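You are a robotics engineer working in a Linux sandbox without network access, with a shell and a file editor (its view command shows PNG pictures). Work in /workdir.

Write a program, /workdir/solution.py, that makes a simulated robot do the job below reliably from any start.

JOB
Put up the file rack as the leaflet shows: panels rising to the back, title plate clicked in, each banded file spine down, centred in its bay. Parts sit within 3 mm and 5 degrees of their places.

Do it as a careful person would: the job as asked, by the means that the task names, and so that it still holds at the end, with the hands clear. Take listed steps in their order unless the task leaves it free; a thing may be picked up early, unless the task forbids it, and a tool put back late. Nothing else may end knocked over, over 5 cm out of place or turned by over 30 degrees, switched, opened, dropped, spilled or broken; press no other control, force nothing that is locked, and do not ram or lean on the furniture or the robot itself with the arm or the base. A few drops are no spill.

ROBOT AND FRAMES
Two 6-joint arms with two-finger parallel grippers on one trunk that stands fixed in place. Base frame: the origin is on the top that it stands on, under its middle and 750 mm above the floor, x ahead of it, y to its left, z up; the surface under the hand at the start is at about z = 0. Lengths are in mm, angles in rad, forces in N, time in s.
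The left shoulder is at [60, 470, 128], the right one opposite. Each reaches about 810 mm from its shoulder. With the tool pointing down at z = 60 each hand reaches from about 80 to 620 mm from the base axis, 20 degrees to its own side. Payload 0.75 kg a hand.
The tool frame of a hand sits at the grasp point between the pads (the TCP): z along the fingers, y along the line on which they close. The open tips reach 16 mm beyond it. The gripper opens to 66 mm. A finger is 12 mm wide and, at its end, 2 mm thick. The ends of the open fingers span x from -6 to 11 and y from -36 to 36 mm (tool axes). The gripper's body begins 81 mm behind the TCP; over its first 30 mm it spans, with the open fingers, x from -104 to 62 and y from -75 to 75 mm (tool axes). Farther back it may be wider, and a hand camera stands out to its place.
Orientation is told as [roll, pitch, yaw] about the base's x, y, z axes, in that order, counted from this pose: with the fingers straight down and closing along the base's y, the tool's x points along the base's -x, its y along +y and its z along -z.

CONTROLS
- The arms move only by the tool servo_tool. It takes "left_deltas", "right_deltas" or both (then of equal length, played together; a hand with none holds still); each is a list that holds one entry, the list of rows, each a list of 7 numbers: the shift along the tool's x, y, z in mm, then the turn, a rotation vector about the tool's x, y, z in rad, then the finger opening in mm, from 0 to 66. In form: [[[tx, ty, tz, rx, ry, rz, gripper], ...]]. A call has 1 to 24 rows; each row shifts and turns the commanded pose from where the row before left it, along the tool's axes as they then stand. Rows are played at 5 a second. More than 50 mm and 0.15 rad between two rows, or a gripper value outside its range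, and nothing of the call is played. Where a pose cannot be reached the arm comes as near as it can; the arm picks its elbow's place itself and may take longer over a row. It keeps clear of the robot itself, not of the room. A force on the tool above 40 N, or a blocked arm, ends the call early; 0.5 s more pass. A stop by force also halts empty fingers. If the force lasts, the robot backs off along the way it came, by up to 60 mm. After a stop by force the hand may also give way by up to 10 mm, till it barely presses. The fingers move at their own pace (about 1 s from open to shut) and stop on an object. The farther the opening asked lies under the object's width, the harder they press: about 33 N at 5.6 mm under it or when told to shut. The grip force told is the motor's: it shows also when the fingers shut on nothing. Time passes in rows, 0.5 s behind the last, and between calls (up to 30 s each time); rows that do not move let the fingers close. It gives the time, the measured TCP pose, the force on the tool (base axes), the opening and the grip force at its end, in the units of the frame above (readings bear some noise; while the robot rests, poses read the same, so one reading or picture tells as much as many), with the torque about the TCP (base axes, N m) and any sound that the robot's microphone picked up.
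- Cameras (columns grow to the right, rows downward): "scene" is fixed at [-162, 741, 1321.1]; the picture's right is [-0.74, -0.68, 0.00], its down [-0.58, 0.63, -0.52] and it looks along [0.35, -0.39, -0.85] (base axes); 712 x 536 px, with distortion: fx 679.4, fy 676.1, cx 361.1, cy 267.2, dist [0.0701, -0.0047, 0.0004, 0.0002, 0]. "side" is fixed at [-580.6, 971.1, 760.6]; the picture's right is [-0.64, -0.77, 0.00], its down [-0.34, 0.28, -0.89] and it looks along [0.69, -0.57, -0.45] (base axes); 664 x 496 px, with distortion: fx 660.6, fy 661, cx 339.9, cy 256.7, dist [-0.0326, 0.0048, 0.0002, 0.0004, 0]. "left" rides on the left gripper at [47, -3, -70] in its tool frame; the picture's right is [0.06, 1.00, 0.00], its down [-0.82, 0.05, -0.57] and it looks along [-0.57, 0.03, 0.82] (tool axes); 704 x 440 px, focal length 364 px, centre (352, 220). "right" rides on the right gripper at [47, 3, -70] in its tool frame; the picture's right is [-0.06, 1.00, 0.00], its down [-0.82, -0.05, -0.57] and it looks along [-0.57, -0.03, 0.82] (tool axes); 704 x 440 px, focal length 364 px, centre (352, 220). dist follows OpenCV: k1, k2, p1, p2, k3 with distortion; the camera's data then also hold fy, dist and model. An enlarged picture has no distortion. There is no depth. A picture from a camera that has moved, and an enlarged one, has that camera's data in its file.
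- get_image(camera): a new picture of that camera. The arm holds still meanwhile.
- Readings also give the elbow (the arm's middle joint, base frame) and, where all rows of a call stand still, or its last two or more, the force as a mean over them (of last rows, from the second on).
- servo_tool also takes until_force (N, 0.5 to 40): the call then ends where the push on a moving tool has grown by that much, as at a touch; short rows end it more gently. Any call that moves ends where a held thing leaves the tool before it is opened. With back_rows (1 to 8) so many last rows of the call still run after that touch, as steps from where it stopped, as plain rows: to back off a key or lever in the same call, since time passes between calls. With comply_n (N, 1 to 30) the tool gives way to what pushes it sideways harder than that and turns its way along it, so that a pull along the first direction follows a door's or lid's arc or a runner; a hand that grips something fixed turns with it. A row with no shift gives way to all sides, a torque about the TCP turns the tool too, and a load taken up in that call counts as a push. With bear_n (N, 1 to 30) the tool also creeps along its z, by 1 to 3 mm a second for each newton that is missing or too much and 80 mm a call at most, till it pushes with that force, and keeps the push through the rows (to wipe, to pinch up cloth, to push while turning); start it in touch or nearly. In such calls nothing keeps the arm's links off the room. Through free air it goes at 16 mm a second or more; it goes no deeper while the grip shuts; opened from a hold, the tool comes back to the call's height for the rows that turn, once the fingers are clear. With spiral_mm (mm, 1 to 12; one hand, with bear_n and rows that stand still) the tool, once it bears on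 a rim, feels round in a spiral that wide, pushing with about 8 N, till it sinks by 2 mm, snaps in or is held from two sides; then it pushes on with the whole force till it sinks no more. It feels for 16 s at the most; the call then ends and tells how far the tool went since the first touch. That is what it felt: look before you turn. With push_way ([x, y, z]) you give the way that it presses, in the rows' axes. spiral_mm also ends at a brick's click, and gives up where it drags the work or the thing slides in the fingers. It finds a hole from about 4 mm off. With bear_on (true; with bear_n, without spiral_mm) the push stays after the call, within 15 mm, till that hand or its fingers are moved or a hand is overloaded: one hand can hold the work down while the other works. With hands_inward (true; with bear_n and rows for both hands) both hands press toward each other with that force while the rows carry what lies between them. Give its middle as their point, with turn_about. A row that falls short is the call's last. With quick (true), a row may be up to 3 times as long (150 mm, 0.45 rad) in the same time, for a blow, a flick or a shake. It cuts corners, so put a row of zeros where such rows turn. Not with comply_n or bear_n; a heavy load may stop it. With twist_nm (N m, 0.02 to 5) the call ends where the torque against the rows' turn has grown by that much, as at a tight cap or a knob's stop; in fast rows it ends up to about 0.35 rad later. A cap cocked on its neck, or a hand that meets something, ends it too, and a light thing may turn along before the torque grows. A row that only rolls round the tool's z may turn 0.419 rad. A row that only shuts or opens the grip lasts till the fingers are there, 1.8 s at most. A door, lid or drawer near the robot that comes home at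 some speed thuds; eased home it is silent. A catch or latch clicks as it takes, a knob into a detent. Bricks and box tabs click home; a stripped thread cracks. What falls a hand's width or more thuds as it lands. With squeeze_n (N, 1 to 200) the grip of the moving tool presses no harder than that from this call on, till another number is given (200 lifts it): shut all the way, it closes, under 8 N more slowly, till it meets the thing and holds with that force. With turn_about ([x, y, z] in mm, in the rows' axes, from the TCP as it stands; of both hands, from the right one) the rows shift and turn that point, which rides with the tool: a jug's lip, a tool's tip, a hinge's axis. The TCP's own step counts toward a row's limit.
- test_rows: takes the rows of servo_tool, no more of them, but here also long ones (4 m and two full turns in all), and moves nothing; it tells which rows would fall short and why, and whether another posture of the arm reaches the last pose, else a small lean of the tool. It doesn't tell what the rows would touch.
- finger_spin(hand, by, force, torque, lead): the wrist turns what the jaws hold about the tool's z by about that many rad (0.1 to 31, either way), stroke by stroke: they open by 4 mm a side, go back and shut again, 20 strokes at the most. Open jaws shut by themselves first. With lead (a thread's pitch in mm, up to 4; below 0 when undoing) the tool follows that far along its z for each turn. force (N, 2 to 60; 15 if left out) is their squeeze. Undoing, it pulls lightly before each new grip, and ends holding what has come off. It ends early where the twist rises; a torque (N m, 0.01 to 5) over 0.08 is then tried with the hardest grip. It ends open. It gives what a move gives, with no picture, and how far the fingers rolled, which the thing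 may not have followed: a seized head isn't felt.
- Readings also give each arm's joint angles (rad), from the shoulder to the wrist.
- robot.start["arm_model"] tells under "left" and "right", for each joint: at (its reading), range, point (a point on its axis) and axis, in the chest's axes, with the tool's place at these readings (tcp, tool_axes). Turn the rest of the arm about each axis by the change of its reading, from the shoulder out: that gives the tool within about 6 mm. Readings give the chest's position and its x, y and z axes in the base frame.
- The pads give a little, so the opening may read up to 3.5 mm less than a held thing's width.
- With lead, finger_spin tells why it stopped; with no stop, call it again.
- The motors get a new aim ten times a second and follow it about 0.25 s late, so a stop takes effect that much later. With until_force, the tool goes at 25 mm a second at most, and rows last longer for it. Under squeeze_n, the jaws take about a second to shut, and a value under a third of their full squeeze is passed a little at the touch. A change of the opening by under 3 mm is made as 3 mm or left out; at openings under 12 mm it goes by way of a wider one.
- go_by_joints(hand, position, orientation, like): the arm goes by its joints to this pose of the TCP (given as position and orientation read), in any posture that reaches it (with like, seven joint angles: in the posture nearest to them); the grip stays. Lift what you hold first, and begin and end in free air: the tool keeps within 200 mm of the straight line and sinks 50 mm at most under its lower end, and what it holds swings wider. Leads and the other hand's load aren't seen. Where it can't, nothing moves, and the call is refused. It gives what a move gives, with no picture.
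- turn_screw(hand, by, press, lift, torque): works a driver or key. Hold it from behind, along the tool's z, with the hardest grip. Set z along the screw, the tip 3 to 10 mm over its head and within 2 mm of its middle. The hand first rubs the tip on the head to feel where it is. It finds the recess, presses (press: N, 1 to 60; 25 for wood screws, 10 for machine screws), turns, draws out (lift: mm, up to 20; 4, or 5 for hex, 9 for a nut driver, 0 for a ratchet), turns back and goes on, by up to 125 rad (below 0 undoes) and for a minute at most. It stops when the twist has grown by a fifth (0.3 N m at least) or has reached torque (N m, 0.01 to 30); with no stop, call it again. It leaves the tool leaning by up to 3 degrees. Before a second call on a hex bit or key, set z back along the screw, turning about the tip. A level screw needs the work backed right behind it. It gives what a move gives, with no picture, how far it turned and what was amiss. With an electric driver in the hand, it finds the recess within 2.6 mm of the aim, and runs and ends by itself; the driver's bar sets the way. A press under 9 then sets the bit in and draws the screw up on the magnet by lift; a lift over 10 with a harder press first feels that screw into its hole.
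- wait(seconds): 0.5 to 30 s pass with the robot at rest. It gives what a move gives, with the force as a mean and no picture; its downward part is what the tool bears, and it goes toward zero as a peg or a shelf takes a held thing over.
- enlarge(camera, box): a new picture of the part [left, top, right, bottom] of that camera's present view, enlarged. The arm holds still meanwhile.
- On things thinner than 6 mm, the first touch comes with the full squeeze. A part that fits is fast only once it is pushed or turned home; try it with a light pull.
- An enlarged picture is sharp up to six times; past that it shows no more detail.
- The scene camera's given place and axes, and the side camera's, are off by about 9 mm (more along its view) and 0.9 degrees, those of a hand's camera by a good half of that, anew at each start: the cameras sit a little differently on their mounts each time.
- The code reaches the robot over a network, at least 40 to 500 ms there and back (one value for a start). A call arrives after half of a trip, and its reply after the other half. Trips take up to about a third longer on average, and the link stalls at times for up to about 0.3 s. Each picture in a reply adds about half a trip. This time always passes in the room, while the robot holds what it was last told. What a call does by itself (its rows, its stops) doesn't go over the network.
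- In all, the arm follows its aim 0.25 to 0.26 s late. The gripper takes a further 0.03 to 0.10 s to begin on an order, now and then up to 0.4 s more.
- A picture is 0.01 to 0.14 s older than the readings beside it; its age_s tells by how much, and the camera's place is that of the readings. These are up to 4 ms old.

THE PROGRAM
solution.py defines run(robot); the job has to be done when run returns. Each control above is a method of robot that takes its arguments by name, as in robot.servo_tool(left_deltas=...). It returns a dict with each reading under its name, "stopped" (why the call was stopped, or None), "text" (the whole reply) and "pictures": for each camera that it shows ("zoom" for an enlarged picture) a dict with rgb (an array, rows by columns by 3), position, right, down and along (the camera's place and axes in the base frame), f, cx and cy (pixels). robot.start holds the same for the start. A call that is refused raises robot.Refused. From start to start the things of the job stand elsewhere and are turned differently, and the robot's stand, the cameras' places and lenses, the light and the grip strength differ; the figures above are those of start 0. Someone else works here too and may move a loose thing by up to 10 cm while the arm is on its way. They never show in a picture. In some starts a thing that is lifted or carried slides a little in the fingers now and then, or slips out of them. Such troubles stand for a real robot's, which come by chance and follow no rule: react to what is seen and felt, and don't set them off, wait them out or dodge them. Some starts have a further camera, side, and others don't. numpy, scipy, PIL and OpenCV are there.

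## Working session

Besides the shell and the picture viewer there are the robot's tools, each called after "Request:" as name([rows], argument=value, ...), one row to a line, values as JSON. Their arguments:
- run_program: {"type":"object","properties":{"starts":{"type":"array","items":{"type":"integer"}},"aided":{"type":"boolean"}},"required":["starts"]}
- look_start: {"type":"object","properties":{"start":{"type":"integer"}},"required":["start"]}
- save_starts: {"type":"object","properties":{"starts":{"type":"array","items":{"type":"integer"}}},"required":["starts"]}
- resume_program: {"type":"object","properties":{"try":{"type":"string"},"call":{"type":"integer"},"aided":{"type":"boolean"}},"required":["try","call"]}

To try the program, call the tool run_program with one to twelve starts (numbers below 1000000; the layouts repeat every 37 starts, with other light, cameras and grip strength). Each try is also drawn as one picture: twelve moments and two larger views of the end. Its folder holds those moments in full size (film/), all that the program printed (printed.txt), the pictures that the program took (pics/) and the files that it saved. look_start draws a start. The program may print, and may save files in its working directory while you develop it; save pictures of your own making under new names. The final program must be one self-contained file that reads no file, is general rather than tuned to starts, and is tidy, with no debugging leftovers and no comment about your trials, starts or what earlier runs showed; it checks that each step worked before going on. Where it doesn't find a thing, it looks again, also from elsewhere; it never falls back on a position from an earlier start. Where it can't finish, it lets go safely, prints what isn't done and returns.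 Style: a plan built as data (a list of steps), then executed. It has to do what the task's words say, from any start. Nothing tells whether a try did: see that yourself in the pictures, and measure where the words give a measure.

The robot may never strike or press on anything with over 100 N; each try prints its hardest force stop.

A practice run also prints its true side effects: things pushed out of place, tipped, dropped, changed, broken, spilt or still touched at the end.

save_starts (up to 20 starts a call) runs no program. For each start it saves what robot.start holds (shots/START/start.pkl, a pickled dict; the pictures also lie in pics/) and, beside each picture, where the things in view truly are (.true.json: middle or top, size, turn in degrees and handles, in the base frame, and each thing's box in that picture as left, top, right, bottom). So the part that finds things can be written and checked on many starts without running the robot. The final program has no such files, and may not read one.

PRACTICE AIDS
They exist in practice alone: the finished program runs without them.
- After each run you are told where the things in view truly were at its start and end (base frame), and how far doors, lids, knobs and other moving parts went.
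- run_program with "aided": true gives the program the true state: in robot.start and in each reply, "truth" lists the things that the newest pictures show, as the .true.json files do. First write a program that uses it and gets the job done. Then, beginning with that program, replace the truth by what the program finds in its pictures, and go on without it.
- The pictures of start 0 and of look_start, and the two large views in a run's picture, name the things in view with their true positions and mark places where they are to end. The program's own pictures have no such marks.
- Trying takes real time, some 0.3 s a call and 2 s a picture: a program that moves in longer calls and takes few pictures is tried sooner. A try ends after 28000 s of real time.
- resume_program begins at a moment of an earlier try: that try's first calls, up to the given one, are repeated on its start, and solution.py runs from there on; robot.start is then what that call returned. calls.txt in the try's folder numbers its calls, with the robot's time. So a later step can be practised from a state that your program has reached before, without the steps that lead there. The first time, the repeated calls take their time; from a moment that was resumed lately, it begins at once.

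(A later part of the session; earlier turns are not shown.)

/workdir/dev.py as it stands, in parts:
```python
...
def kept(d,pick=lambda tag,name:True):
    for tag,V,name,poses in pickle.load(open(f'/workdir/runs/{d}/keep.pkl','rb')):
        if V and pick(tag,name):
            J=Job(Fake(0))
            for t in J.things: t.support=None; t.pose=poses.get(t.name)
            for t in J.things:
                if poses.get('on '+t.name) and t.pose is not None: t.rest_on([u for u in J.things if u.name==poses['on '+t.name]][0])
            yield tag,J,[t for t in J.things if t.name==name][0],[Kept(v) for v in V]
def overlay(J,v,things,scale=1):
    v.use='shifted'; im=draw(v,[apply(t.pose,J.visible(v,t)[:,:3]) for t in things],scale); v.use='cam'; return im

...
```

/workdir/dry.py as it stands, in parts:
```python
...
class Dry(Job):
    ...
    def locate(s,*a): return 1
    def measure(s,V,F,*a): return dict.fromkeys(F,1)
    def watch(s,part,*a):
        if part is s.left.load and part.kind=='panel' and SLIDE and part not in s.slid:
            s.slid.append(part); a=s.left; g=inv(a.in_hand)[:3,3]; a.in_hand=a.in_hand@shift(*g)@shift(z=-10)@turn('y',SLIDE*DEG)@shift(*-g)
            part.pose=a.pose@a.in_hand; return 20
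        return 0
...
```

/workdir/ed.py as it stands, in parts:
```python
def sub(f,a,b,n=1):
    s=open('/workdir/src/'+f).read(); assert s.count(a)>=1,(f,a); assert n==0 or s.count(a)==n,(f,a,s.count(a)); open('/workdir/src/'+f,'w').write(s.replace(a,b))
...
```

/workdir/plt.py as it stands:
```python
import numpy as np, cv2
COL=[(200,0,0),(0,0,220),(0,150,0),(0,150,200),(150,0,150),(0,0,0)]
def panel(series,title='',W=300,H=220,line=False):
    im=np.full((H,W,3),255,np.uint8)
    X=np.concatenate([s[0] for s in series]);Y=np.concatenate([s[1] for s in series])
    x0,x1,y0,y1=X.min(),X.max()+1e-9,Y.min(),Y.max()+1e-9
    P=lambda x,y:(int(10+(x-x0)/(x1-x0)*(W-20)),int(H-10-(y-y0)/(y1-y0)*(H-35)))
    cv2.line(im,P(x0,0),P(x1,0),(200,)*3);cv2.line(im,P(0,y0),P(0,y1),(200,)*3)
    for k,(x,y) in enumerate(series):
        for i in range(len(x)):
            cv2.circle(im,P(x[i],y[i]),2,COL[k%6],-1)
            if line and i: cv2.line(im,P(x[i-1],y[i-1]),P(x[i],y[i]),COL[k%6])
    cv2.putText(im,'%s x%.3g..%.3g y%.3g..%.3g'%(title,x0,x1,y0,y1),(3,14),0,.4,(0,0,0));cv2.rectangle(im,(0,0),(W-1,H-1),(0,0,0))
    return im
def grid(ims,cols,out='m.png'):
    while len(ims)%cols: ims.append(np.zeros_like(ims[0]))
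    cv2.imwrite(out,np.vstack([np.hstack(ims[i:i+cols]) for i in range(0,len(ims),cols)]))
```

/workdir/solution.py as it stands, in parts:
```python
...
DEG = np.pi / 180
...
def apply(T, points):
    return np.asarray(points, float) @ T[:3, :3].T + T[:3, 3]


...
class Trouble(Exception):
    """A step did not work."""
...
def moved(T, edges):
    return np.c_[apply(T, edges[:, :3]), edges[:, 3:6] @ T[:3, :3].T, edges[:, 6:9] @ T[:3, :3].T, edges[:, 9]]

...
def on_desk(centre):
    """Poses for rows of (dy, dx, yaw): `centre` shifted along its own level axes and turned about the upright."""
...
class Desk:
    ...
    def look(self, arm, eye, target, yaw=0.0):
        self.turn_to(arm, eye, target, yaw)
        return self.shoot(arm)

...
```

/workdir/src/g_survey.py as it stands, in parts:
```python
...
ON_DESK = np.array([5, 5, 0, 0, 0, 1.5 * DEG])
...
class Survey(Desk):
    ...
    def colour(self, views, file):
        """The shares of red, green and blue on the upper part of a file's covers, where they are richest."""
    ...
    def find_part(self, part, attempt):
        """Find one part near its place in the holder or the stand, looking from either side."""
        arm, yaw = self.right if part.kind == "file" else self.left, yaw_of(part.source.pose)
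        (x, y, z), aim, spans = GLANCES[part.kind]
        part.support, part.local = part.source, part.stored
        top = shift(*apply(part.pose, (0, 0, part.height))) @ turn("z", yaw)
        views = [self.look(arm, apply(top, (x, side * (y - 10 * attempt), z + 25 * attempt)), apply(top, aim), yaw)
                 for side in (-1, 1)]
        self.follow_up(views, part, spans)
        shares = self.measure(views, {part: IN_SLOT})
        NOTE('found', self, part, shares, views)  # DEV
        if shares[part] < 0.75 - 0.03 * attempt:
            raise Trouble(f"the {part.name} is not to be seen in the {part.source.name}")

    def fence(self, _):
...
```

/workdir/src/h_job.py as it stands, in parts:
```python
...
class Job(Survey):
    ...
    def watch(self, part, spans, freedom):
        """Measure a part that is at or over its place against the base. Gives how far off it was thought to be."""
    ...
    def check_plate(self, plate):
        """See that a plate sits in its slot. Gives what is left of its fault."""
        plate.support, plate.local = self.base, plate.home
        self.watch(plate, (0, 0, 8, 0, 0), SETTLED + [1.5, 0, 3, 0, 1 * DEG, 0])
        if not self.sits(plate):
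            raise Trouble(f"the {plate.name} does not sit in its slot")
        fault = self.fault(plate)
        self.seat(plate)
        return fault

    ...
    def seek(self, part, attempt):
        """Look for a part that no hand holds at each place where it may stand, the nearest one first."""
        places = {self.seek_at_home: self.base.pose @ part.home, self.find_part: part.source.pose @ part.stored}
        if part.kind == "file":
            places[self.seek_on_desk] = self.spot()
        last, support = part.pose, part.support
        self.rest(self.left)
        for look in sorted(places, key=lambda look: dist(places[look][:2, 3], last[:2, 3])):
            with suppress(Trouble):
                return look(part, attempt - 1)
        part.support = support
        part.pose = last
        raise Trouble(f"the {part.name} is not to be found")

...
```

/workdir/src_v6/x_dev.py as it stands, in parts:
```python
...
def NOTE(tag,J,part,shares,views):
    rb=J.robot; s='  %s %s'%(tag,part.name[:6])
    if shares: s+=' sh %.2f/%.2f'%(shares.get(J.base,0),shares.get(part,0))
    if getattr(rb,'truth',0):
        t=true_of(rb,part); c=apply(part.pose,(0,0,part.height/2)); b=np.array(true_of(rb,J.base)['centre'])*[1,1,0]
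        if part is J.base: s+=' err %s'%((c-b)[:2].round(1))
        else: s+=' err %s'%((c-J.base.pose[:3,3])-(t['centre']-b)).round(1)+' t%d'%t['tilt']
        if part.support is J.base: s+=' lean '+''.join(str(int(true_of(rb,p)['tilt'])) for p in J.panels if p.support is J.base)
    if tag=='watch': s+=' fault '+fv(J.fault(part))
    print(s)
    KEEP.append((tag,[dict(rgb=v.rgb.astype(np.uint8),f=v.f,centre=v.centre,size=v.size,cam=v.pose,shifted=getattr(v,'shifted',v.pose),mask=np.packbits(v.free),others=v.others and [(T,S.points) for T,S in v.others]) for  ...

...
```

```bash
cd /workdir && python - <<'EOF'
from ed import *
sub('h_job.py','self.watch(plate, (0, 0, 8, 0, 0)','self.watch(plate, (0, 0, plate.height / 20, 0, 0)')
sub('g_survey.py','''        if shares[part] < 0.75 - 0.03 * attempt:
            raise Trouble(f"the {part.name} is not to be seen in the {part.source.name}")
''','''        if shares[part] < 0.75 - 0.03 * attempt or (part.colour and dist(part.colour, self.colour(views, part)) > 0.2):
            raise Trouble(f"the {part.name} is not to be seen in the {part.source.name}")

    def find_source(self, part, attempt):
        """Find a part again whose holder or stand has been moved."""
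        arm, source, before = self.right if part.kind == "file" else self.left, part.source, part.source.pose
        part.support, part.local = source, part.stored
        eye, aim = ((-300, 0, 440), (-60, 0, 200)) if part.kind == "file" else ((-125, 0, 390), (5, 0, 70))
        views = [self.look(arm, apply(before, eye) + [0, y, 20 * attempt], apply(before, aim)) for y in (-90, 90)]
        self.locate(views, source, on_desk(before), (112, 112, 20 * DEG), (8, 8, 4 * DEG))
        self.measure(views, {source: ON_DESK})
        try:
            self.find_part(part, attempt)
        except Trouble:
            source.pose = before
            raise
''')
sub('h_job.py','''        for look in sorted(places, key=lambda look: dist(places[look][:2, 3], last[:2, 3])):
''','''        for look in [*sorted(places, key=lambda look: dist(places[look][:2, 3], last[:2, 3])), self.find_source]:
''')
sub('x_dev.py',"shifted=getattr(v,'shifted',v.pose)","shifted=v.pose")
EOF
cat src/[a-x]*.py > solution.py; sed -i 's/    def watch(s,part,\*a):/    def watch(s,part,*a):\n        s.views_of(part)/' dry.py; time python dry.py 11 20 1 33
```

```text
11 ok ['fetch the yellow file:rx2', 'fetch the yellow file:rx2', 'fetch the yellow file:rx0', 'fetch the yellow file:rx1', 'fetch the yellow file:rx2'] (-20, 20) cpu 45 rows 2665
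20 ok [] (0, 10) cpu 48 rows 2740
1 ok [] (0, 10) cpu 45 rows 2707
33 ok [] (0, 10) cpu 40 rows 2573
real	3m0.463s
user	3m0.233s
sys	0m0.123s
```

Request:
run_program(starts=[63,38,55,57,40,100], aided=true)

```text
start 63: the program ran to its end; ended at 398 s after 217 calls; force stops 0; side effects: none; picture: runs/026_start63/film.png
truly, at the start (base frame, mm): slotted rack base middle [320.0, 10.0, 14.0], turned -90.0 degrees; lowest rack panel middle [345.0, 286.0, 50.0], turned -90.0 degrees; low rack panel middle [345.0, 418.0, 60.0], turned -90.0 degrees; medium rack panel middle [345.0, 242.0, 70.0], turned -90.0 degrees; tall rack panel middle [345.0, 374.0, 80.0], turned -90.0 degrees; tallest rack panel middle [345.0, 336.0, 90.0], turned -90.0 degrees; blue banded file middle [348.0, -342.0, 126.0], turned -112.0 degrees; orange banded file middle [388.0, -241.0, 126.0], turned -112.0 degrees; purple banded file middle [328.0, -392.0, 126.0], turned -112.0 degrees; yellow banded file middle [368.0, -291.0, 126.0], turned -112.0 degrees; title plate middle [220.0, 330.0, 25.0], turned -90.0 degrees; panel holder middle [315.0, 330.0, 10.0], turned -90.0 degrees; file rack leaflet middle [556.0, 265.0, 133.0], turned -91.0 degrees; folder stand middle [358.0, -316.0, 25.0], turned -112.0 degrees; document envelope middle [694.0, -34.0, 186.0], turned -88.0 degrees; document envelope middle [718.0, -33.0, 181.0], turned -88.0 degrees
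truly, at the end (base frame, mm): slotted rack base middle [319.0, 35.0, 14.0], turned -90.0 degrees; lowest rack panel middle [345.0, 282.0, 50.0], turned -90.0 degrees; low rack panel middle [300.0, 346.0, 23.0], turned 170.0 degrees; medium rack panel middle [339.0, 35.0, 73.0], turned 180.0 degrees; tall rack panel middle [379.0, 35.0, 83.0], turned 180.0 degrees; tallest rack panel middle [421.0, 35.0, 93.0], turned 180.0 degrees; blue banded file middle [348.0, -342.0, 126.0], turned -112.0 degrees; orange banded file middle [388.0, -241.0, 126.0], turned -112.0 degrees; purple banded file middle [328.0, -392.0, 126.0], turned -112.0 degrees; yellow banded file middle [368.0, -291.0, 126.0], turned -112.0 degrees; title plate middle [220.0, 330.0, 25.0], turned -89.0 degrees; dusting cloth middle [333.0, -618.0, 83.0], its own corners [[461.0, -602.0, 75.0], [450.0, -587.0, 80.0], [452.0, -584.0, 86.0], [451.0, -610.0, 91.0]], 27% lying open; folder stand middle [358.0, -316.0, 25.0], turned -112.0 degrees; panel holder middle [315.0, 330.0, 10.0], turned -90.0 degrees; index card middle [360.0, 570.0, 1.0], turned -87.0 degrees; black-spined folder middle [416.0, -629.0, 54.0], turned -98.0 degrees
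truly, parts that move: black-spined folder cover turns from 0 (shut) to 182 (open) degrees: -0 at the start, -0 to -0 on the way, -0 at the end
Could not put in the 110 mm panel: the left arm was stopped: stopped in row 8 (left hand): the held thing left the tool; the comma
Could not put in the 110 mm panel: the 110 mm panel is not where it was.
Could not put in the 110 mm panel: the 110 mm panel is not to be found.
Could not put in the 110 mm panel: the 110 mm panel is not to be found.

start 38: the program ran to its end; ended at 1150 s after 567 calls; force stops 0; side effects: none; picture: runs/026_start38/film.png
truly, at the start (base frame, mm): slotted rack base middle [320.0, 110.0, 14.0], turned -90.0 degrees; lowest rack panel middle [345.0, 386.0, 50.0], turned -90.0 degrees; low rack panel middle [345.0, 518.0, 60.0], turned -90.0 degrees; medium rack panel middle [345.0, 342.0, 70.0], turned -90.0 degrees; tall rack panel middle [345.0, 474.0, 80.0], turned -90.0 degrees; tallest rack panel middle [345.0, 436.0, 90.0], turned -90.0 degrees; blue banded file middle [351.0, -200.0, 126.0], turned -101.0 degrees; orange banded file middle [371.0, -94.0, 126.0], turned -101.0 degrees; purple banded file middle [341.0, -253.0, 126.0], turned -101.0 degrees; yellow banded file middle [361.0, -147.0, 126.0], turned -101.0 degrees; title plate middle [220.0, 430.0, 25.0], turned -90.0 degrees; dusting cloth middle [333.0, -518.0, 83.0], its own corners [[461.0, -501.0, 75.0], [450.0, -487.0, 80.0], [452.0, -484.0, 86.0], [452.0, -510.0, 91.0]], 27% lying open; panel holder middle [315.0, 430.0, 10.0], turned -90.0 degrees; file rack leaflet middle [554.0, 380.0, 133.0], turned -90.0 degrees; black-spined folder cover middle [411.0, -542.0, 63.0], turned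 to -0.0 degrees (shut 0.0, open 182.0); sky-blue folder cover middle [433.0, -541.0, 71.0], turned to -0.0 degrees (shut 0.0, open 182.0)
truly, at the end (base frame, mm): slotted rack base middle [318.0, 150.0, 14.0], turned -91.0 degrees; lowest rack panel middle [258.0, 151.0, 53.0], turned 179.0 degrees; low rack panel middle [298.0, 150.0, 63.0], turned 179.0 degrees; medium rack panel middle [338.0, 150.0, 73.0], turned 179.0 degrees; tall rack panel middle [378.0, 149.0, 83.0], turned 179.0 degrees; tallest rack panel middle [418.0, 149.0, 93.0], turned 179.0 degrees; blue banded file middle [278.0, 149.0, 146.0], turned -1.0 degrees; orange banded file middle [317.0, 150.0, 146.0], turned -1.0 degrees; purple banded file middle [357.0, 148.0, 146.0], turned -1.0 degrees; yellow banded file middle [396.0, 147.0, 146.0], turned 0.0 degrees; title plate middle [214.0, 151.0, 33.0], turned -91.0 degrees; dusting cloth middle [333.0, -518.0, 83.0], its own corners [[461.0, -501.0, 75.0], [450.0, -487.0, 80.0], [452.0, -484.0, 86.0], [452.0, -510.0, 91.0]], 27% lying open; black-spined folder cover middle [411.0, -542.0, 63.0], turned to -0.0 degrees (shut 0.0, open 182.0); panel holder middle [320.0, 431.0, 10.0], turned -89.0 degrees; black-spined folder middle [416.0, -529.0, 54.0], turned -98.0 degrees; sky-blue folder cover middle [433.0, -541.0, 71.0], turned to -0.0 degrees (shut 0.0, open 182.0)
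truly, parts that move: black-spined folder cover turns from 0 (shut) to 182 (open) degrees: -0 at the start, -0 to -0 on the way, -0 at the end; sky-blue folder cover turns from 0 (shut) to 182 (open) degrees: -0 at the start, -0 to -0 on the way, -0 at the end; stationery drawer slides from 0 (shut) to 270 (open) mm: 0 at the start, 0 to 0 on the way, 0 at the end
Could not put in the purple file: the purple file does not stand in the middle of its bay.
The rack is put up.

start 55: the program ran to its end; ended at 509 s after 253 calls; force stops 0; side effects: none; picture: runs/026_start55/film.png
truly, at the start (base frame, mm): slotted rack base middle [320.0, 10.0, 14.0], turned -90.0 degrees; lowest rack panel middle [345.0, 286.0, 50.0], turned -90.0 degrees; low rack panel middle [345.0, 418.0, 60.0], turned -90.0 degrees; medium rack panel middle [345.0, 242.0, 70.0], turned -90.0 degrees; tall rack panel middle [345.0, 374.0, 80.0], turned -90.0 degrees; tallest rack panel middle [345.0, 336.0, 90.0], turned -90.0 degrees; blue banded file middle [338.0, -299.0, 126.0], turned -90.0 degrees; orange banded file middle [338.0, -191.0, 126.0], turned -90.0 degrees; purple banded file middle [338.0, -353.0, 126.0], turned -90.0 degrees; yellow banded file middle [338.0, -245.0, 126.0], turned -90.0 degrees; title plate middle [220.0, 330.0, 25.0], turned -90.0 degrees; panel holder middle [315.0, 330.0, 10.0], turned -90.0 degrees; file rack leaflet middle [554.0, 280.0, 133.0], turned -90.0 degrees; folder stand middle [338.0, -272.0, 25.0], turned -90.0 degrees; document envelope middle [694.0, -34.0, 186.0], turned -88.0 degrees; document envelope middle [718.0, -33.0, 181.0], turned -88.0 degrees
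truly, at the end (base frame, mm): slotted rack base middle [333.0, -34.0, 14.0], turned -81.0 degrees; lowest rack panel middle [274.0, -44.0, 53.0], turned -171.0 degrees; low rack panel middle [313.0, -38.0, 63.0], turned -171.0 degrees; medium rack panel middle [353.0, -31.0, 73.0], turned -171.0 degrees; tall rack panel middle [392.0, -25.0, 83.0], turned -171.0 degrees; tallest rack panel middle [435.0, -19.0, 93.0], turned -171.0 degrees; blue banded file middle [338.0, -301.0, 126.0], turned -89.0 degrees; orange banded file middle [337.0, -193.0, 126.0], turned -89.0 degrees; purple banded file middle [339.0, -355.0, 126.0], turned -89.0 degrees; yellow banded file middle [338.0, -247.0, 126.0], turned -89.0 degrees; title plate middle [204.0, 344.0, 3.0], turned -80.0 degrees; dusting cloth middle [333.0, -618.0, 83.0], its own corners [[461.0, -602.0, 75.0], [450.0, -587.0, 80.0], [452.0, -584.0, 86.0], [451.0, -610.0, 91.0]], 27% lying open; folder stand middle [338.0, -275.0, 25.0], turned -89.0 degrees; black-spined folder middle [416.0, -629.0, 54.0], turned -98.0 degrees; sky-blue folder middle [439.0, -629.0, 68.0], turned -98.0 degrees; black-spined folder cover middle [411.0, -642.0, 63.0], turned to -0.0 degrees (shut 0.0, open 182.0)
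truly, parts that move: black-spined folder cover turns from 0 (shut) to 182 (open) degrees: -0 at the start, -0 to -0 on the way, -0 at the end; stationery drawer slides from 0 (shut) to 270 (open) mm: 0 at the start, 0 to 0 on the way, 0 at the end
Could not put in the title plate: the title plate or the base is not where it should be.
Could not put in the title plate: the title plate or the base is not where it should be.
Could not put in the title plate: the title plate or the base is not where it should be.
Could not put in the title plate: the title plate or the base is not where it should be.

start 57: the program ran to its end; ended at 475 s after 257 calls; force stops 0; side effects: none; picture: runs/026_start57/film.png
truly, at the start (base frame, mm): slotted rack base middle [320.0, 210.0, 14.0], turned -90.0 degrees; lowest rack panel middle [345.0, 486.0, 50.0], turned -90.0 degrees; low rack panel middle [345.0, 618.0, 60.0], turned -90.0 degrees; medium rack panel middle [345.0, 442.0, 70.0], turned -90.0 degrees; tall rack panel middle [345.0, 574.0, 80.0], turned -90.0 degrees; tallest rack panel middle [345.0, 536.0, 90.0], turned -90.0 degrees; blue banded file middle [374.0, -99.0, 126.0], turned -85.0 degrees; orange banded file middle [365.0, 9.0, 126.0], turned -85.0 degrees; purple banded file middle [379.0, -153.0, 126.0], turned -85.0 degrees; yellow banded file middle [370.0, -45.0, 126.0], turned -85.0 degrees; title plate middle [220.0, 530.0, 25.0], turned -90.0 degrees; dusting cloth middle [333.0, -418.0, 83.0], its own corners [[461.0, -401.0, 75.0], [450.0, -387.0, 80.0], [452.0, -384.0, 86.0], [452.0, -410.0, 91.0]], 27% lying open; panel holder middle [315.0, 530.0, 10.0], turned -90.0 degrees; black-spined folder cover middle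 [411.0, -442.0, 63.0], turned to -0.0 degrees (shut 0.0, open 182.0); sky-blue folder cover middle [433.0, -441.0, 71.0], turned to -0.0 degrees (shut 0.0, open 182.0); video adapter box flap middle [319.0, -672.0, 118.0], turned to 0.0 degrees (shut 0.0, open 165.0)
truly, at the end (base frame, mm): slotted rack base middle [330.0, 243.0, 14.0], turned -90.0 degrees; lowest rack panel middle [269.0, 242.0, 53.0], turned 180.0 degrees; low rack panel middle [309.0, 243.0, 63.0], turned 180.0 degrees; medium rack panel middle [349.0, 242.0, 73.0], turned 180.0 degrees; tall rack panel middle [390.0, 242.0, 83.0], turned 180.0 degrees; tallest rack panel middle [429.0, 242.0, 93.0], turned 180.0 degrees; blue banded file middle [374.0, -99.0, 126.0], turned -85.0 degrees; orange banded file middle [365.0, 9.0, 126.0], turned -85.0 degrees; purple banded file middle [379.0, -153.0, 126.0], turned -85.0 degrees; yellow banded file middle [370.0, -45.0, 126.0], turned -85.0 degrees; title plate middle [220.0, 530.0, 25.0], turned -90.0 degrees; dusting cloth middle [333.0, -418.0, 83.0], its own corners [[461.0, -401.0, 75.0], [450.0, -387.0, 80.0], [452.0, -384.0, 86.0], [452.0, -410.0, 91.0]], 27% lying open; black-spined folder cover middle [411.0, -442.0, 63.0], turned to -0.0 degrees (shut 0.0, open 182.0); sky-blue folder cover middle [433.0, -441.0, 71.0], turned to -0.0 degrees (shut 0.0, open 182.0); black-spined folder middle [416.0, -429.0, 54.0], turned -98.0 degrees; sky-blue folder middle [439.0, -428.0, 68.0], turned -98.0 degrees
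truly, parts that move: black-spined folder cover turns from 0 (shut) to 182 (open) degrees: -0 at the start, -0 to -0 on the way, -0 at the end; sky-blue folder cover turns from 0 (shut) to 182 (open) degrees: -0 at the start, -0 to -0 on the way, -0 at the end; video adapter box flap turns from 0 (shut) to 165 (open) degrees: 0 at the start, 0 to 0 on the way, 0 at the end; stationery drawer slides from 0 (shut) to 270 (open) mm: 0 at the start, 0 to 0 on the way, 0 at the end
Could not put in the title plate: the left arm was stopped: no way there.
Could not put in the title plate: the title plate is not between the fingers.
Could not put in the title plate: the title plate is not between the fingers.
Could not put in the title plate: the title plate is not between the fingers.

start 40: the program ran to its end; ended at 926 s after 474 calls; force stops 0; side effects: none; picture: runs/026_start40/film.png
truly, at the start (base frame, mm): slotted rack base middle [317.0, 197.0, 14.0], turned -91.0 degrees; lowest rack panel middle [345.0, 486.0, 50.0], turned -90.0 degrees; low rack panel middle [345.0, 618.0, 60.0], turned -90.0 degrees; medium rack panel middle [345.0, 442.0, 70.0], turned -90.0 degrees; tall rack panel middle [345.0, 574.0, 80.0], turned -90.0 degrees; tallest rack panel middle [345.0, 536.0, 90.0], turned -90.0 degrees; blue banded file middle [362.0, -175.0, 126.0], turned -91.0 degrees; orange banded file middle [363.0, -67.0, 126.0], turned -91.0 degrees; purple banded file middle [361.0, -229.0, 126.0], turned -91.0 degrees; yellow banded file middle [362.0, -121.0, 126.0], turned -91.0 degrees; title plate middle [220.0, 530.0, 25.0], turned -90.0 degrees; dusting cloth middle [333.0, -418.0, 83.0], its own corners [[461.0, -401.0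, 75.0], [450.0, -387.0, 80.0], [452.0, -384.0, 86.0], [452.0, -410.0, 91.0]], 27% lying open; black-spined folder cover middle [411.0, -442.0, 63.0], turned to -0.0 degrees (shut 0.0, open 182.0); sky-blue folder cover middle [433.0, -441.0, 71.0], turned to -0.0 degrees (shut 0.0, open 182.0); video adapter box flap middle [319.0, -672.0, 118.0], turned to 0.0 degrees (shut 0.0, open 165.0); sky-blue folder middle [439.0, -428.0, 68.0], turned -98.0 degrees
truly, at the end (base frame, mm): slotted rack base middle [317.0, 196.0, 14.0], turned -91.0 degrees; lowest rack panel middle [257.0, 197.0, 53.0], turned 179.0 degrees; low rack panel middle [297.0, 197.0, 63.0], turned 179.0 degrees; medium rack panel middle [337.0, 196.0, 73.0], turned 179.0 degrees; tall rack panel middle [377.0, 196.0, 83.0], turned 179.0 degrees; tallest rack panel middle [417.0, 195.0, 93.0], turned 179.0 degrees; blue banded file middle [277.0, 197.0, 146.0], turned -2.0 degrees; orange banded file middle [317.0, 196.0, 146.0], turned -2.0 degrees; purple banded file middle [358.0, 196.0, 146.0], turned -1.0 degrees; yellow banded file middle [396.0, 194.0, 146.0], turned -1.0 degrees; title plate middle [213.0, 198.0, 33.0], turned -91.0 degrees; dusting cloth middle [333.0, -418.0, 83.0], its own corners [[461.0, -401.0, 75.0], [450.0, -387.0, 80.0], [452.0, -384.0, 86.0], [452.0, -410.0, 91.0]], 27% lying open; black-spined folder cover middle [411.0, -442.0, 63.0], turned to -0.0 degrees (shut 0.0, open 182.0); sky-blue folder cover middle [433.0, -441.0, 71.0], turned to -0.0 degrees (shut 0.0, open 182.0); black-spined folder middle [416.0, -429.0, 54.0], turned -98.0 degrees; sky-blue folder middle [439.0, -428.0, 68.0], turned -98.0 degrees
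truly, parts that move: black-spined folder cover turns from 0 (shut) to 182 (open) degrees: -0 at the start, -0 to -0 on the way, -0 at the end; sky-blue folder cover turns from 0 (shut) to 182 (open) degrees: -0 at the start, -0 to -0 on the way, -0 at the end; video adapter box flap turns from 0 (shut) to 165 (open) degrees: 0 at the start, 0 to 0 on the way, 0 at the end; stationery drawer slides from 0 (shut) to 270 (open) mm: 0 at the start, 0 to 0 on the way, 0 at the end
Could not put in the yellow file: the yellow file or the base is not where it should be.
The rack is put up.

start 100: the program ran to its end; ended at 1087 s after 557 calls; force stops 0; side effects: none; picture: runs/026_start100/film.png
truly, at the start (base frame, mm): slotted rack base middle [320.0, 10.0, 14.0], turned -90.0 degrees; lowest rack panel middle [345.0, 286.0, 50.0], turned -90.0 degrees; low rack panel middle [345.0, 418.0, 60.0], turned -90.0 degrees; medium rack panel middle [345.0, 242.0, 70.0], turned -90.0 degrees; tall rack panel middle [345.0, 374.0, 80.0], turned -90.0 degrees; tallest rack panel middle [345.0, 336.0, 90.0], turned -90.0 degrees; blue banded file middle [348.0, -342.0, 126.0], turned -112.0 degrees; orange banded file middle [388.0, -241.0, 126.0], turned -112.0 degrees; purple banded file middle [328.0, -392.0, 126.0], turned -112.0 degrees; yellow banded file middle [368.0, -291.0, 126.0], turned -112.0 degrees; title plate middle [220.0, 330.0, 25.0], turned -90.0 degrees; folder stand middle [358.0, -316.0, 25.0], turned -112.0 degrees; panel holder middle [315.0, 330.0, 10.0], turned -90.0 degrees; file rack leaflet middle [556.0, 265.0, 133.0], turned -91.0 degrees; document envelope middle [694.0, -34.0, 186.0], turned -88.0 degrees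; document envelope middle [718.0, -33.0, 181.0], turned -88.0 degrees
truly, at the end (base frame, mm): slotted rack base middle [321.0, 22.0, 14.0], turned -87.0 degrees; lowest rack panel middle [261.0, 19.0, 53.0], turned -177.0 degrees; low rack panel middle [301.0, 21.0, 63.0], turned -177.0 degrees; medium rack panel middle [341.0, 23.0, 73.0], turned -177.0 degrees; tall rack panel middle [381.0, 26.0, 83.0], turned -177.0 degrees; tallest rack panel middle [421.0, 28.0, 93.0], turned -177.0 degrees; blue banded file middle [280.0, 19.0, 146.0], turned 3.0 degrees; orange banded file middle [321.0, 21.0, 146.0], turned 3.0 degrees; purple banded file middle [362.0, 24.0, 146.0], turned 3.0 degrees; yellow banded file middle [400.0, 26.0, 146.0], turned 3.0 degrees; title plate middle [217.0, 17.0, 33.0], turned -87.0 degrees; dusting cloth middle [333.0, -618.0, 83.0], its own corners [[461.0, -602.0, 75.0], [450.0, -587.0, 80.0], [452.0, -584.0, 86.0], [451.0, -610.0, 91.0]], 27% lying open; folder stand middle [358.0, -317.0, 25.0], turned -112.0 degrees; panel holder middle [312.0, 250.0, 10.0], turned -87.0 degrees; black-spined folder middle [416.0, -629.0, 54.0], turned -98.0 degrees; sky-blue folder middle [439.0, -629.0, 68.0], turned -98.0 degrees
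truly, parts that move: black-spined folder cover turns from 0 (shut) to 182 (open) degrees: -0 at the start, -0 to -0 on the way, -0 at the end; stationery drawer slides from 0 (shut) to 270 (open) mm: 0 at the start, 0 to 0 on the way, 0 at the end; sky-blue folder cover turns from 0 (shut) to 182 (open) degrees: -0 at the start, -0 to -0 on the way, -0 at the end
Could not put in the title plate: the title plate does not find its slot.
The rack is put up.
```

```bash
cd /workdir && grep -n -A28 "put in the 110 mm panel 0" runs/026_start63/dev.txt | cut -c1-260; echo; grep -A40 "put in the title plate 0" runs/026_start55/dev.txt | cut -c1-220; echo;  grep -A40 "put in the title plate 0" runs/026_start57/dev.txt | cut -c1-320
```

```text
47:== put in the 110 mm panel 0 153 287.3 24
48-  hover [1.] 110 mm sh 0.00/1.00 err [ 1.2 -1.4  0.1] t0
49-  post base sh 0.92/0.92 err [-1.7 -1.5]
50-   #165 ['heard: thud', 'stopped in row 8 (left hand): the held thing left the tool; the commanded pose is now the measured one']
51-Could not put in the 110 mm panel: the left arm was stopped: stopped in row 8 (left hand): the held thing left the tool; the commanded pose is now the measured one.
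52-== put in the 110 mm panel 1 169 316.8 25
53-  found 110 mm sh 0.00/0.80 err [53.4 80.8 32.2] t90
54-  hover [0.64] 110 mm sh 0.00/0.64 err [52.4 90.1 31.5] t90
55-Could not put in the 110 mm panel: the 110 mm panel is not where it was.
56-== put in the 110 mm panel 2 179 333.4 26
57-  found 110 mm sh 0.00/0.49 err [85.  67.  23.3] t90
58-  post base sh 0.93/0.93 err [-1.3 -1.5]
59-  watch 110 mm sh 0.89/0.54 err [   3.8 -320.3   36.6] t90 fault [ 9.39  4.87 -3.35] [-5.78 -2.26  0.7 ]
60-  found 110 mm sh 0.00/0.47 err [85.9 64.6 22.9] t90
61-Could not put in the 110 mm panel: the 110 mm panel is not to be found.
62-== put in the 110 mm panel 3 197 361.4 30
63-  found 110 mm sh 0.00/0.46 err [-10.3  71.   34.7] t90
64-  post base sh 0.90/0.90 err [-1.5 -1.5]
65-  watch 110 mm sh 0.91/0.51 err [   3.8 -319.6   35.2] t90 fault [ 8.74  4.91 -4.83] [-5.67 -0.3   0.05]
66-  found 110 mm sh 0.00/0.47 err [-0.1 71.7 27.4] t90
67-Could not put in the 110 mm panel: the 110 mm panel is not to be found.
68-Not done: put in the 110 mm panel; put in the 90 mm panel; put in the title plate; click the title plate in; straighten the panels; fetch the yellow file; put in the yellow file; fetch the purple file; put in the purple file; fetch the orange file; put in t

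== put in the title plate 0 199 394.8 30
  hover [0.84] title  sh 0.00/0.84 err [-1.  -0.1  0.3] t0
  post base sh 0.98/0.98 err [3.1 5.1]
  watch title  sh 0.29/0.48 err [  13.4 -103.1   27.8] t34 fault [25.15 -1.34 70.81] [ -0.28 -11.41  -0.66]
Could not put in the title plate: the title plate or the base is not where it should be.
== put in the title plate 1 216 424.6 32
  post base sh 0.36/0.36 err [-11.3  78.7]
  POST base sh 0.94/0.94 err [4.  3.3]
  post base sh 0.94/0.94 err [3.3 4.4]
  post base sh 0.87/0.87 err [3.7 4.7]
  watch title  sh 0.87/0.61 err [ -0.3  -4.  -24. ] t34 fault [ 0.7  -0.39 18.04] [-0.05 -2.11 -1.2 ]
Could not put in the title plate: the title plate or the base is not where it should be.
== put in the title plate 2 228 447.6 38
  post base sh 0.85/0.85 err [4.9 4.2]
  post base sh 0.81/0.81 err [3.1 4.1]
  watch title  sh 0.84/0.68 err [  1.9 -30.8  25. ] t33 fault [26.55 -3.12 66.98] [-0.44  0.2  -0.03]
Could not put in the title plate: the title plate or the base is not where it should be.
== put in the title plate 3 237 464.7 43
  post base sh 0.91/0.91 err [3.1 4. ]
  post base sh 0.79/0.79 err [4.8 5.3]
  watch title  sh 0.83/0.56 err [ -0.3  -4.6 -23.9] t33 fault [ 1.32  0.48 17.14] [-0.09 -1.49 -1.23]
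Could not put in the title plate: the title plate or the base is not where it should be.
   #249 ["stopped in row 13 (left hand): the force on the tool changed by as much as was asked; the commanded pose now lies on the row's line, as far along as the tool got"]
Not done: put in the title plate; click the title plate in; straighten the panels; fetch the yellow file; put in the yellow file; fetch the purple file; put in the purple file; fetch the orange file; put in the orange fi

== put in the title plate 0 197 358.8 33
  hover [0.94] title  sh 0.00/0.94 err [ 1.7 -1.3  0.3] t0
   #202 ["left hand out of reach, approached as far as the arm can: row 5 (row 5: the arm would meet the robot's body; short by 3.0 mm and 0.0 rad)"]
Could not put in the title plate: the left arm was stopped: no way there.
== put in the title plate 1 205 371.8 34
  found title  sh 0.00/0.70 err [-5.4  2.7  0.7] t0
  post base sh 0.96/0.96 err [6.6 1.3]
  watch title  sh 0.89/0.93 err [ -10.4 -299.2    3. ] t0 fault [12.56 -6.09 -5.01] [18.74 -2.65 -0.65]
Could not put in the title plate: the title plate is not between the fingers.
== put in the title plate 2 224 405.2 36
  post base sh 0.40/0.40 err [4.2 2. ]
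  POST base sh 0.97/0.97 err [5.6 1.9]
  watch title  sh 0.97/0.94 err [  -6.9 -298.4    2.9] t0 fault [12.19 -6.48 -5.11] [18.84 -2.43 -0.87]
Could not put in the title plate: the title plate is not between the fingers.
== put in the title plate 3 238 431.1 39
  post base sh 0.96/0.96 err [7.  1.4]
  watch title  sh 0.97/0.89 err [  -5.4 -298.2    2.1] t0 fault [12.04 -6.01 -5.91] [18.77 -2.42 -0.57]
Could not put in the title plate: the title plate is not between the fingers.
Not done: put in the title plate; click the title plate in; straighten the panels; fetch the yellow file; put in the yellow file; fetch the purple file; put in the purple file; fetch the orange file; put in the orange file; fetch the blue file; put in the blue file; clear the hands
```

View /workdir/runs/026_start63/film.png

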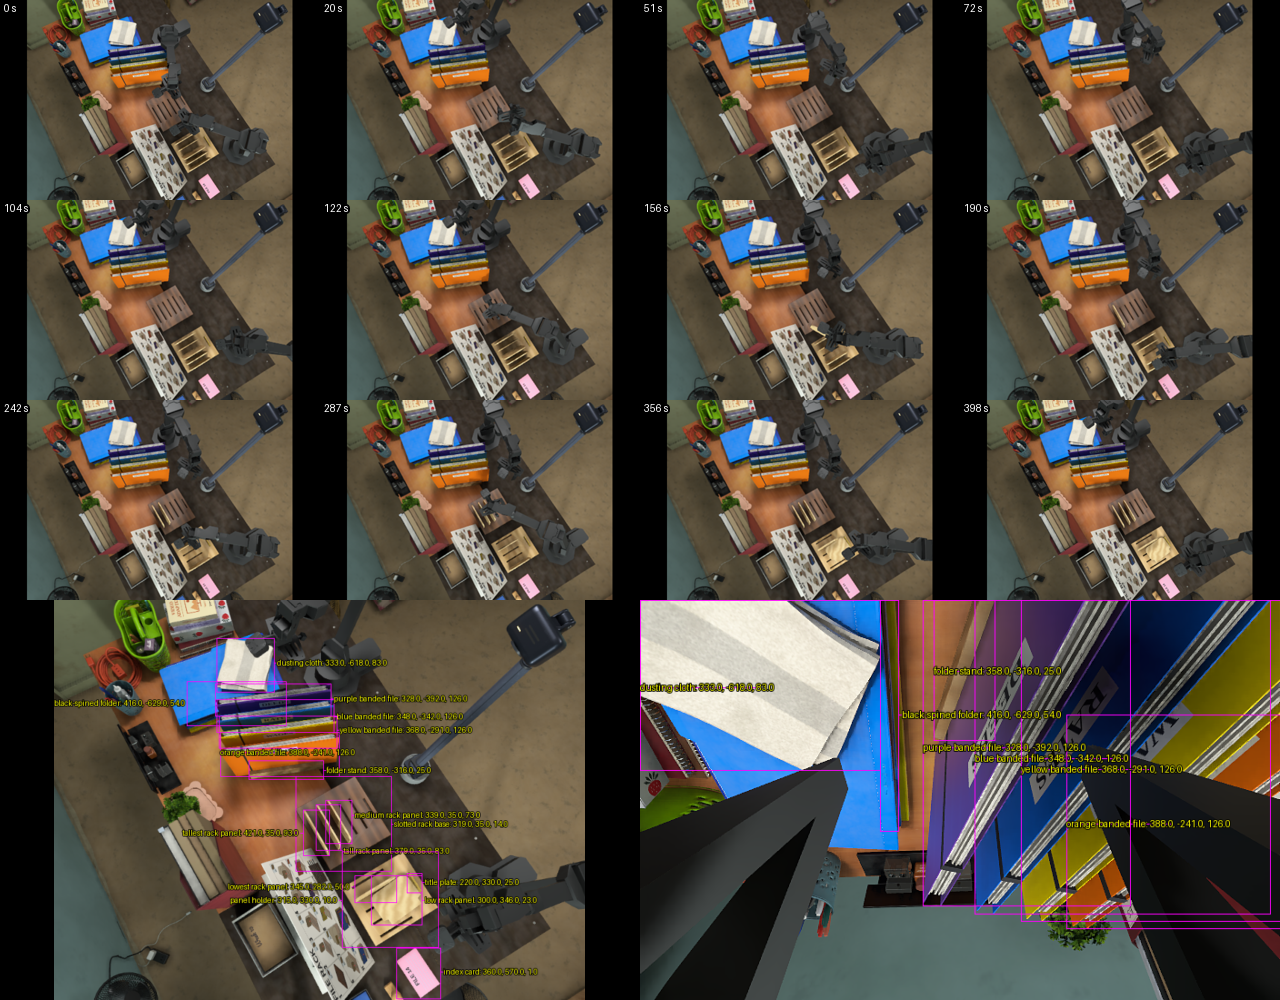

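```bash
cd /workdir && cat > t1.py <<'EOF'
from dev import *
ims=[]
for run,tg,nm,ks in (('026_start55','watch','title',(0,1)),('026_start57','watch','title',(0,)),('026_start57','found','title',(1,))):
  L=[x for x in kept(run,lambda tag,name: tag==tg and nm in name)]
  for k in ks:
    tag,J,part,V=L[k]
    ims+=[overlay(J,v,[part,J.base]+J.panels,1) for v in V]
grid(ims,2)
EOF
python t1.py; sed -n '17,34p' runs/026_start57/dev.txt | cut -c1-150; grep -B1 -A3 "put in the yellow file 0" runs/026_start40/dev.txt | cut -c1-150;  sed -n '17,75p' runs/026_start100/dev.txt | cut -c1-150; sed -n '199,206p' runs/026_start57/calls.txt | cut -c1-200
```

```text
== find the title plate 0 47 89.6 16
  found title  sh 0.00/0.91 err [ 1.3 -1.1  0.3] t0
== mark off the rest of the desk 0 51 102.7 21
== make room for the files 0 51 102.7 21
  room base sh 0.91/0.91 err [6.3 0.1]
    room [ 0.   33.08] [ 0.74 -0.58 -0.43]
    room 33.2 [-0.35 34.65 -1.08]
  post base sh 1.00/1.00 err [6.6 1.9]
== put in the 170 mm panel 0 68 136.1 23
  hover [1.] 170 mm sh 0.00/1.00 err [-2.7  0.8  0.3] t4
  post base sh 1.00/1.00 err [6.6 1.8]
  watch 170 mm sh 1.00/0.95 err [0.2 0.1 0.6] t4 fault [-3.41  1.23 53.63] [-0.49 -3.96  0.2 ]
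    enter [ 3.76  0.25 23.4 ] [ 3.53  0.05 17.72] [ 4.09 -0.01 15.73]
    in [-0.03  0.97 -0.01]
  watch 170 mm sh 1.00/1.00 err [0.3 0.3 1. ] t1 lean 1 fault [0.38 2.28 0.97] [-1.52 -0.02 -0.02]
== make room for the files 0 97 188.4 25
== put in the 150 mm panel 0 97 188.4 25
  hover [0.95] 150 mm sh 0.00/0.95 err [-2.9  1.6  0.4] t0
    stand [ 3.08 -1.1   1.35] [-0.24 -0.95  0.24]
== put in the yellow file 0 230 386.8 43
  hover [1. 1.] yellow sh 0.00/1.00 err [-0.4  2.5 -1.3] t0
  post base sh 0.84/0.84 err [2.6 1.7]
  watch yellow sh 0.93/0.67 err [-0.9 -1.9 -0.9] t0 fault [13.42  0.09 36.62] [0.98 1.3  0.04]
== find the title plate 0 47 91.1 14
  found title  sh 0.00/0.93 err [4.2 0.7 0.6] t0
== mark off the rest of the desk 0 51 106.6 20
== make room for the files 0 51 106.6 20
  room base sh 0.90/0.90 err [ 0.8 -2.5]
    room [ 0.  27.8] [-0.66 -1.04  1.64]
    room 33.1 [-1.78 29.28 -0.66]
  post base sh 0.95/0.95 err [ 0.8 -2.9]
== put in the 170 mm panel 0 69 141.8 20
  hover [0.97] 170 mm sh 0.00/0.97 err [ 0.1 -0.4 -0.1] t4
  post base sh 0.97/0.97 err [ 0.4 -3.4]
  watch 170 mm sh 0.95/0.92 err [ 0.4 -0.6  0.7] t4 fault [-3.01  1.36 52.69] [-0.39 -3.86  0.53]
    enter [ 4.08  0.6  22.99] [ 3.81  0.31 17.96] [ 3.9   0.19 16.19]
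    in [0.9  1.   1.16]
  watch 170 mm sh 0.93/0.96 err [-0.9 -0.9  1. ] t0 lean 0 fault [0.32 0.15 0.97] [-0.23 -0.05  0.08]
== make room for the files 0 100 198.2 22
== put in the 150 mm panel 0 100 198.2 22
  hover [0.98] 150 mm sh 0.00/0.98 err [ 0.8  1.2 -0.4] t0
  post base sh 0.96/0.96 err [ 0.5 -4. ]
  watch 150 mm sh 0.92/0.95 err [-1.2 -2.2  1.3] t4 fault [ 2.11  0.82 54.31] [-0.08 -3.96 -0.01]
    enter [ 5.32  0.41 24.33] [ 5.44 -0.16 19.01] [ 5.8  -0.34 15.61]
    in [1.91 0.39 1.54]
  watch 150 mm sh 0.91/0.98 err [-0.8 -1.3  1.2] t0 lean 00 fault [1.15 0.23 1.19] [-0.18  0.08  0.  ]
== put in the 130 mm panel 0 129 250.1 24
  hover [1.] 130 mm sh 0.00/1.00 err [ 1.  -1.1 -0.3] t0
  post base sh 0.97/0.97 err [ 0.2 -3.3]
  watch 130 mm sh 0.92/0.96 err [-0.1 -1.   1.3] t4 fault [-2.34 -0.18 55.33] [ 0.03 -3.63 -0.11]
    enter [ 3.8  -0.03 22.78] [ 3.73  0.34 15.61] [ 3.73  0.34 15.61]
    in [2.84 1.13 0.28]
  watch 130 mm sh 0.90/1.00 err [-0.9 -0.4  1.4] t3 lean 003 fault [ 1.13 -2.88  1.42] [ 2.5  -0.06 -0.07]
== put in the 110 mm panel 0 153 294.8 27
  hover [0.98] 110 mm sh 0.00/0.98 err [ 2.1 -0.1  0.2] t0
  post base sh 0.98/0.98 err [-0.3 -3.4]
  watch 110 mm sh 0.87/0.97 err [-0.9  0.7  1.5] t4 fault [-2.34 -0.99 52.49] [ 0.34 -3.95 -0.12]
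    enter [ 2.1  -0.52 22.4 ] [ 4.16 -0.51 12.8 ] [ 4.16 -0.51 12.8 ]
    in [ 0.88 -0.06  1.4 ]
  watch 110 mm sh 0.94/1.00 err [-0.1  0.3  1. ] t0 lean 0000 fault [ 1.03 -0.13  1.01] [-0.14 -0.02  0.  ]
== put in the 90 mm panel 0 180 343.8 30
  hover [1.] 90 mm  sh 0.00/1.00 err [-2.2  0.4 -0.2] t0
  post base sh 0.97/0.97 err [ 0.7 -3.7]
  watch 90 mm  sh 0.90/0.99 err [-1.1  1.   1.7] t4 fault [-0.03 -0.12 53.71] [ 0.78 -4.13 -0.07]
    enter [ 4.2  -0.34 23.14] [ 5.01 -0.48 14.72] [ 5.01 -0.48 14.72]
    in [ 1.05 -0.09  1.4 ]
  watch 90 mm  sh 0.86/1.00 err [-0.   0.8 -0.1] t0 lean 00000 fault [ 0.29 -0.03 -0.12] [-0.04  0.14 -0.02]
== put in the title plate 0 204 389.2 34
  hover [1.] title  sh 0.00/1.00 err [4.3 1.6 0.5] t0
  post base sh 0.95/0.95 err [-0.  -4.3]
  watch title  sh 0.64/0.99 err [ -0.7 -17.2   2.3] t5 fault [ 4.31 -2.59 44.26] [ 0.15 -5.21 -2.76]
  watch title  sh 0.68/1.00 err [  0.9 -17.9  -0.2] t4 fault [ 2.35  1.05 26.76] [-0.14 -3.79 -0.18]
    enter [ 4.32  0.12 15.6 ] [ 4.97  0.06 10.14] [ 5.62 -0.6   9.69]
  watch title  sh 0.71/1.00 err [  0.4 -17.3  -0.1] t2 fault [ 2.12 -1.41 43.88] [ 0.31 -1.58  0.1 ]
  watch title  sh 0.64/1.00 err [  0.3 -20.4  -0.2] t4 fault [ 6.    0.34 30.76] [ 0.19 -3.85 -0.26]
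    enter [ 4.21 -0.4  15.1 ] [ 5.2   0.05 10.57] [ 5.24 -0.58 10.14]
  watch title  sh 0.64/1.00 err [ -0.2 -20.2  -0.2] t2 fault [ 2.68 -1.06 40.83] [ 0.08 -1.27 -0.11]
  watch title  sh 0.67/1.00 err [  0.8 -20.5  -0.3] t4 fault [ 0.93 -0.03 30.67] [ 0.03 -4.04 -0.04]
    enter [ 4.   -0.37 14.9 ] [ 5.07  0.64 10.06] [ 4.81 -0.15  9.59]
Could not put in the title plate: the title plate does not find its slot.
== put in the title plate 1 254 466.0 39
  post base sh 0.55/0.55 err [ 0.1 16.3]
199 364.5 s servo_tool
200 364.6 s get_image
201 366.7 s servo_tool
202 368.5 s servo_tool
203 369.5 s servo_tool
204 371.8 s servo_tool
205 372.8 s servo_tool
206 377.4 s servo_tool
```

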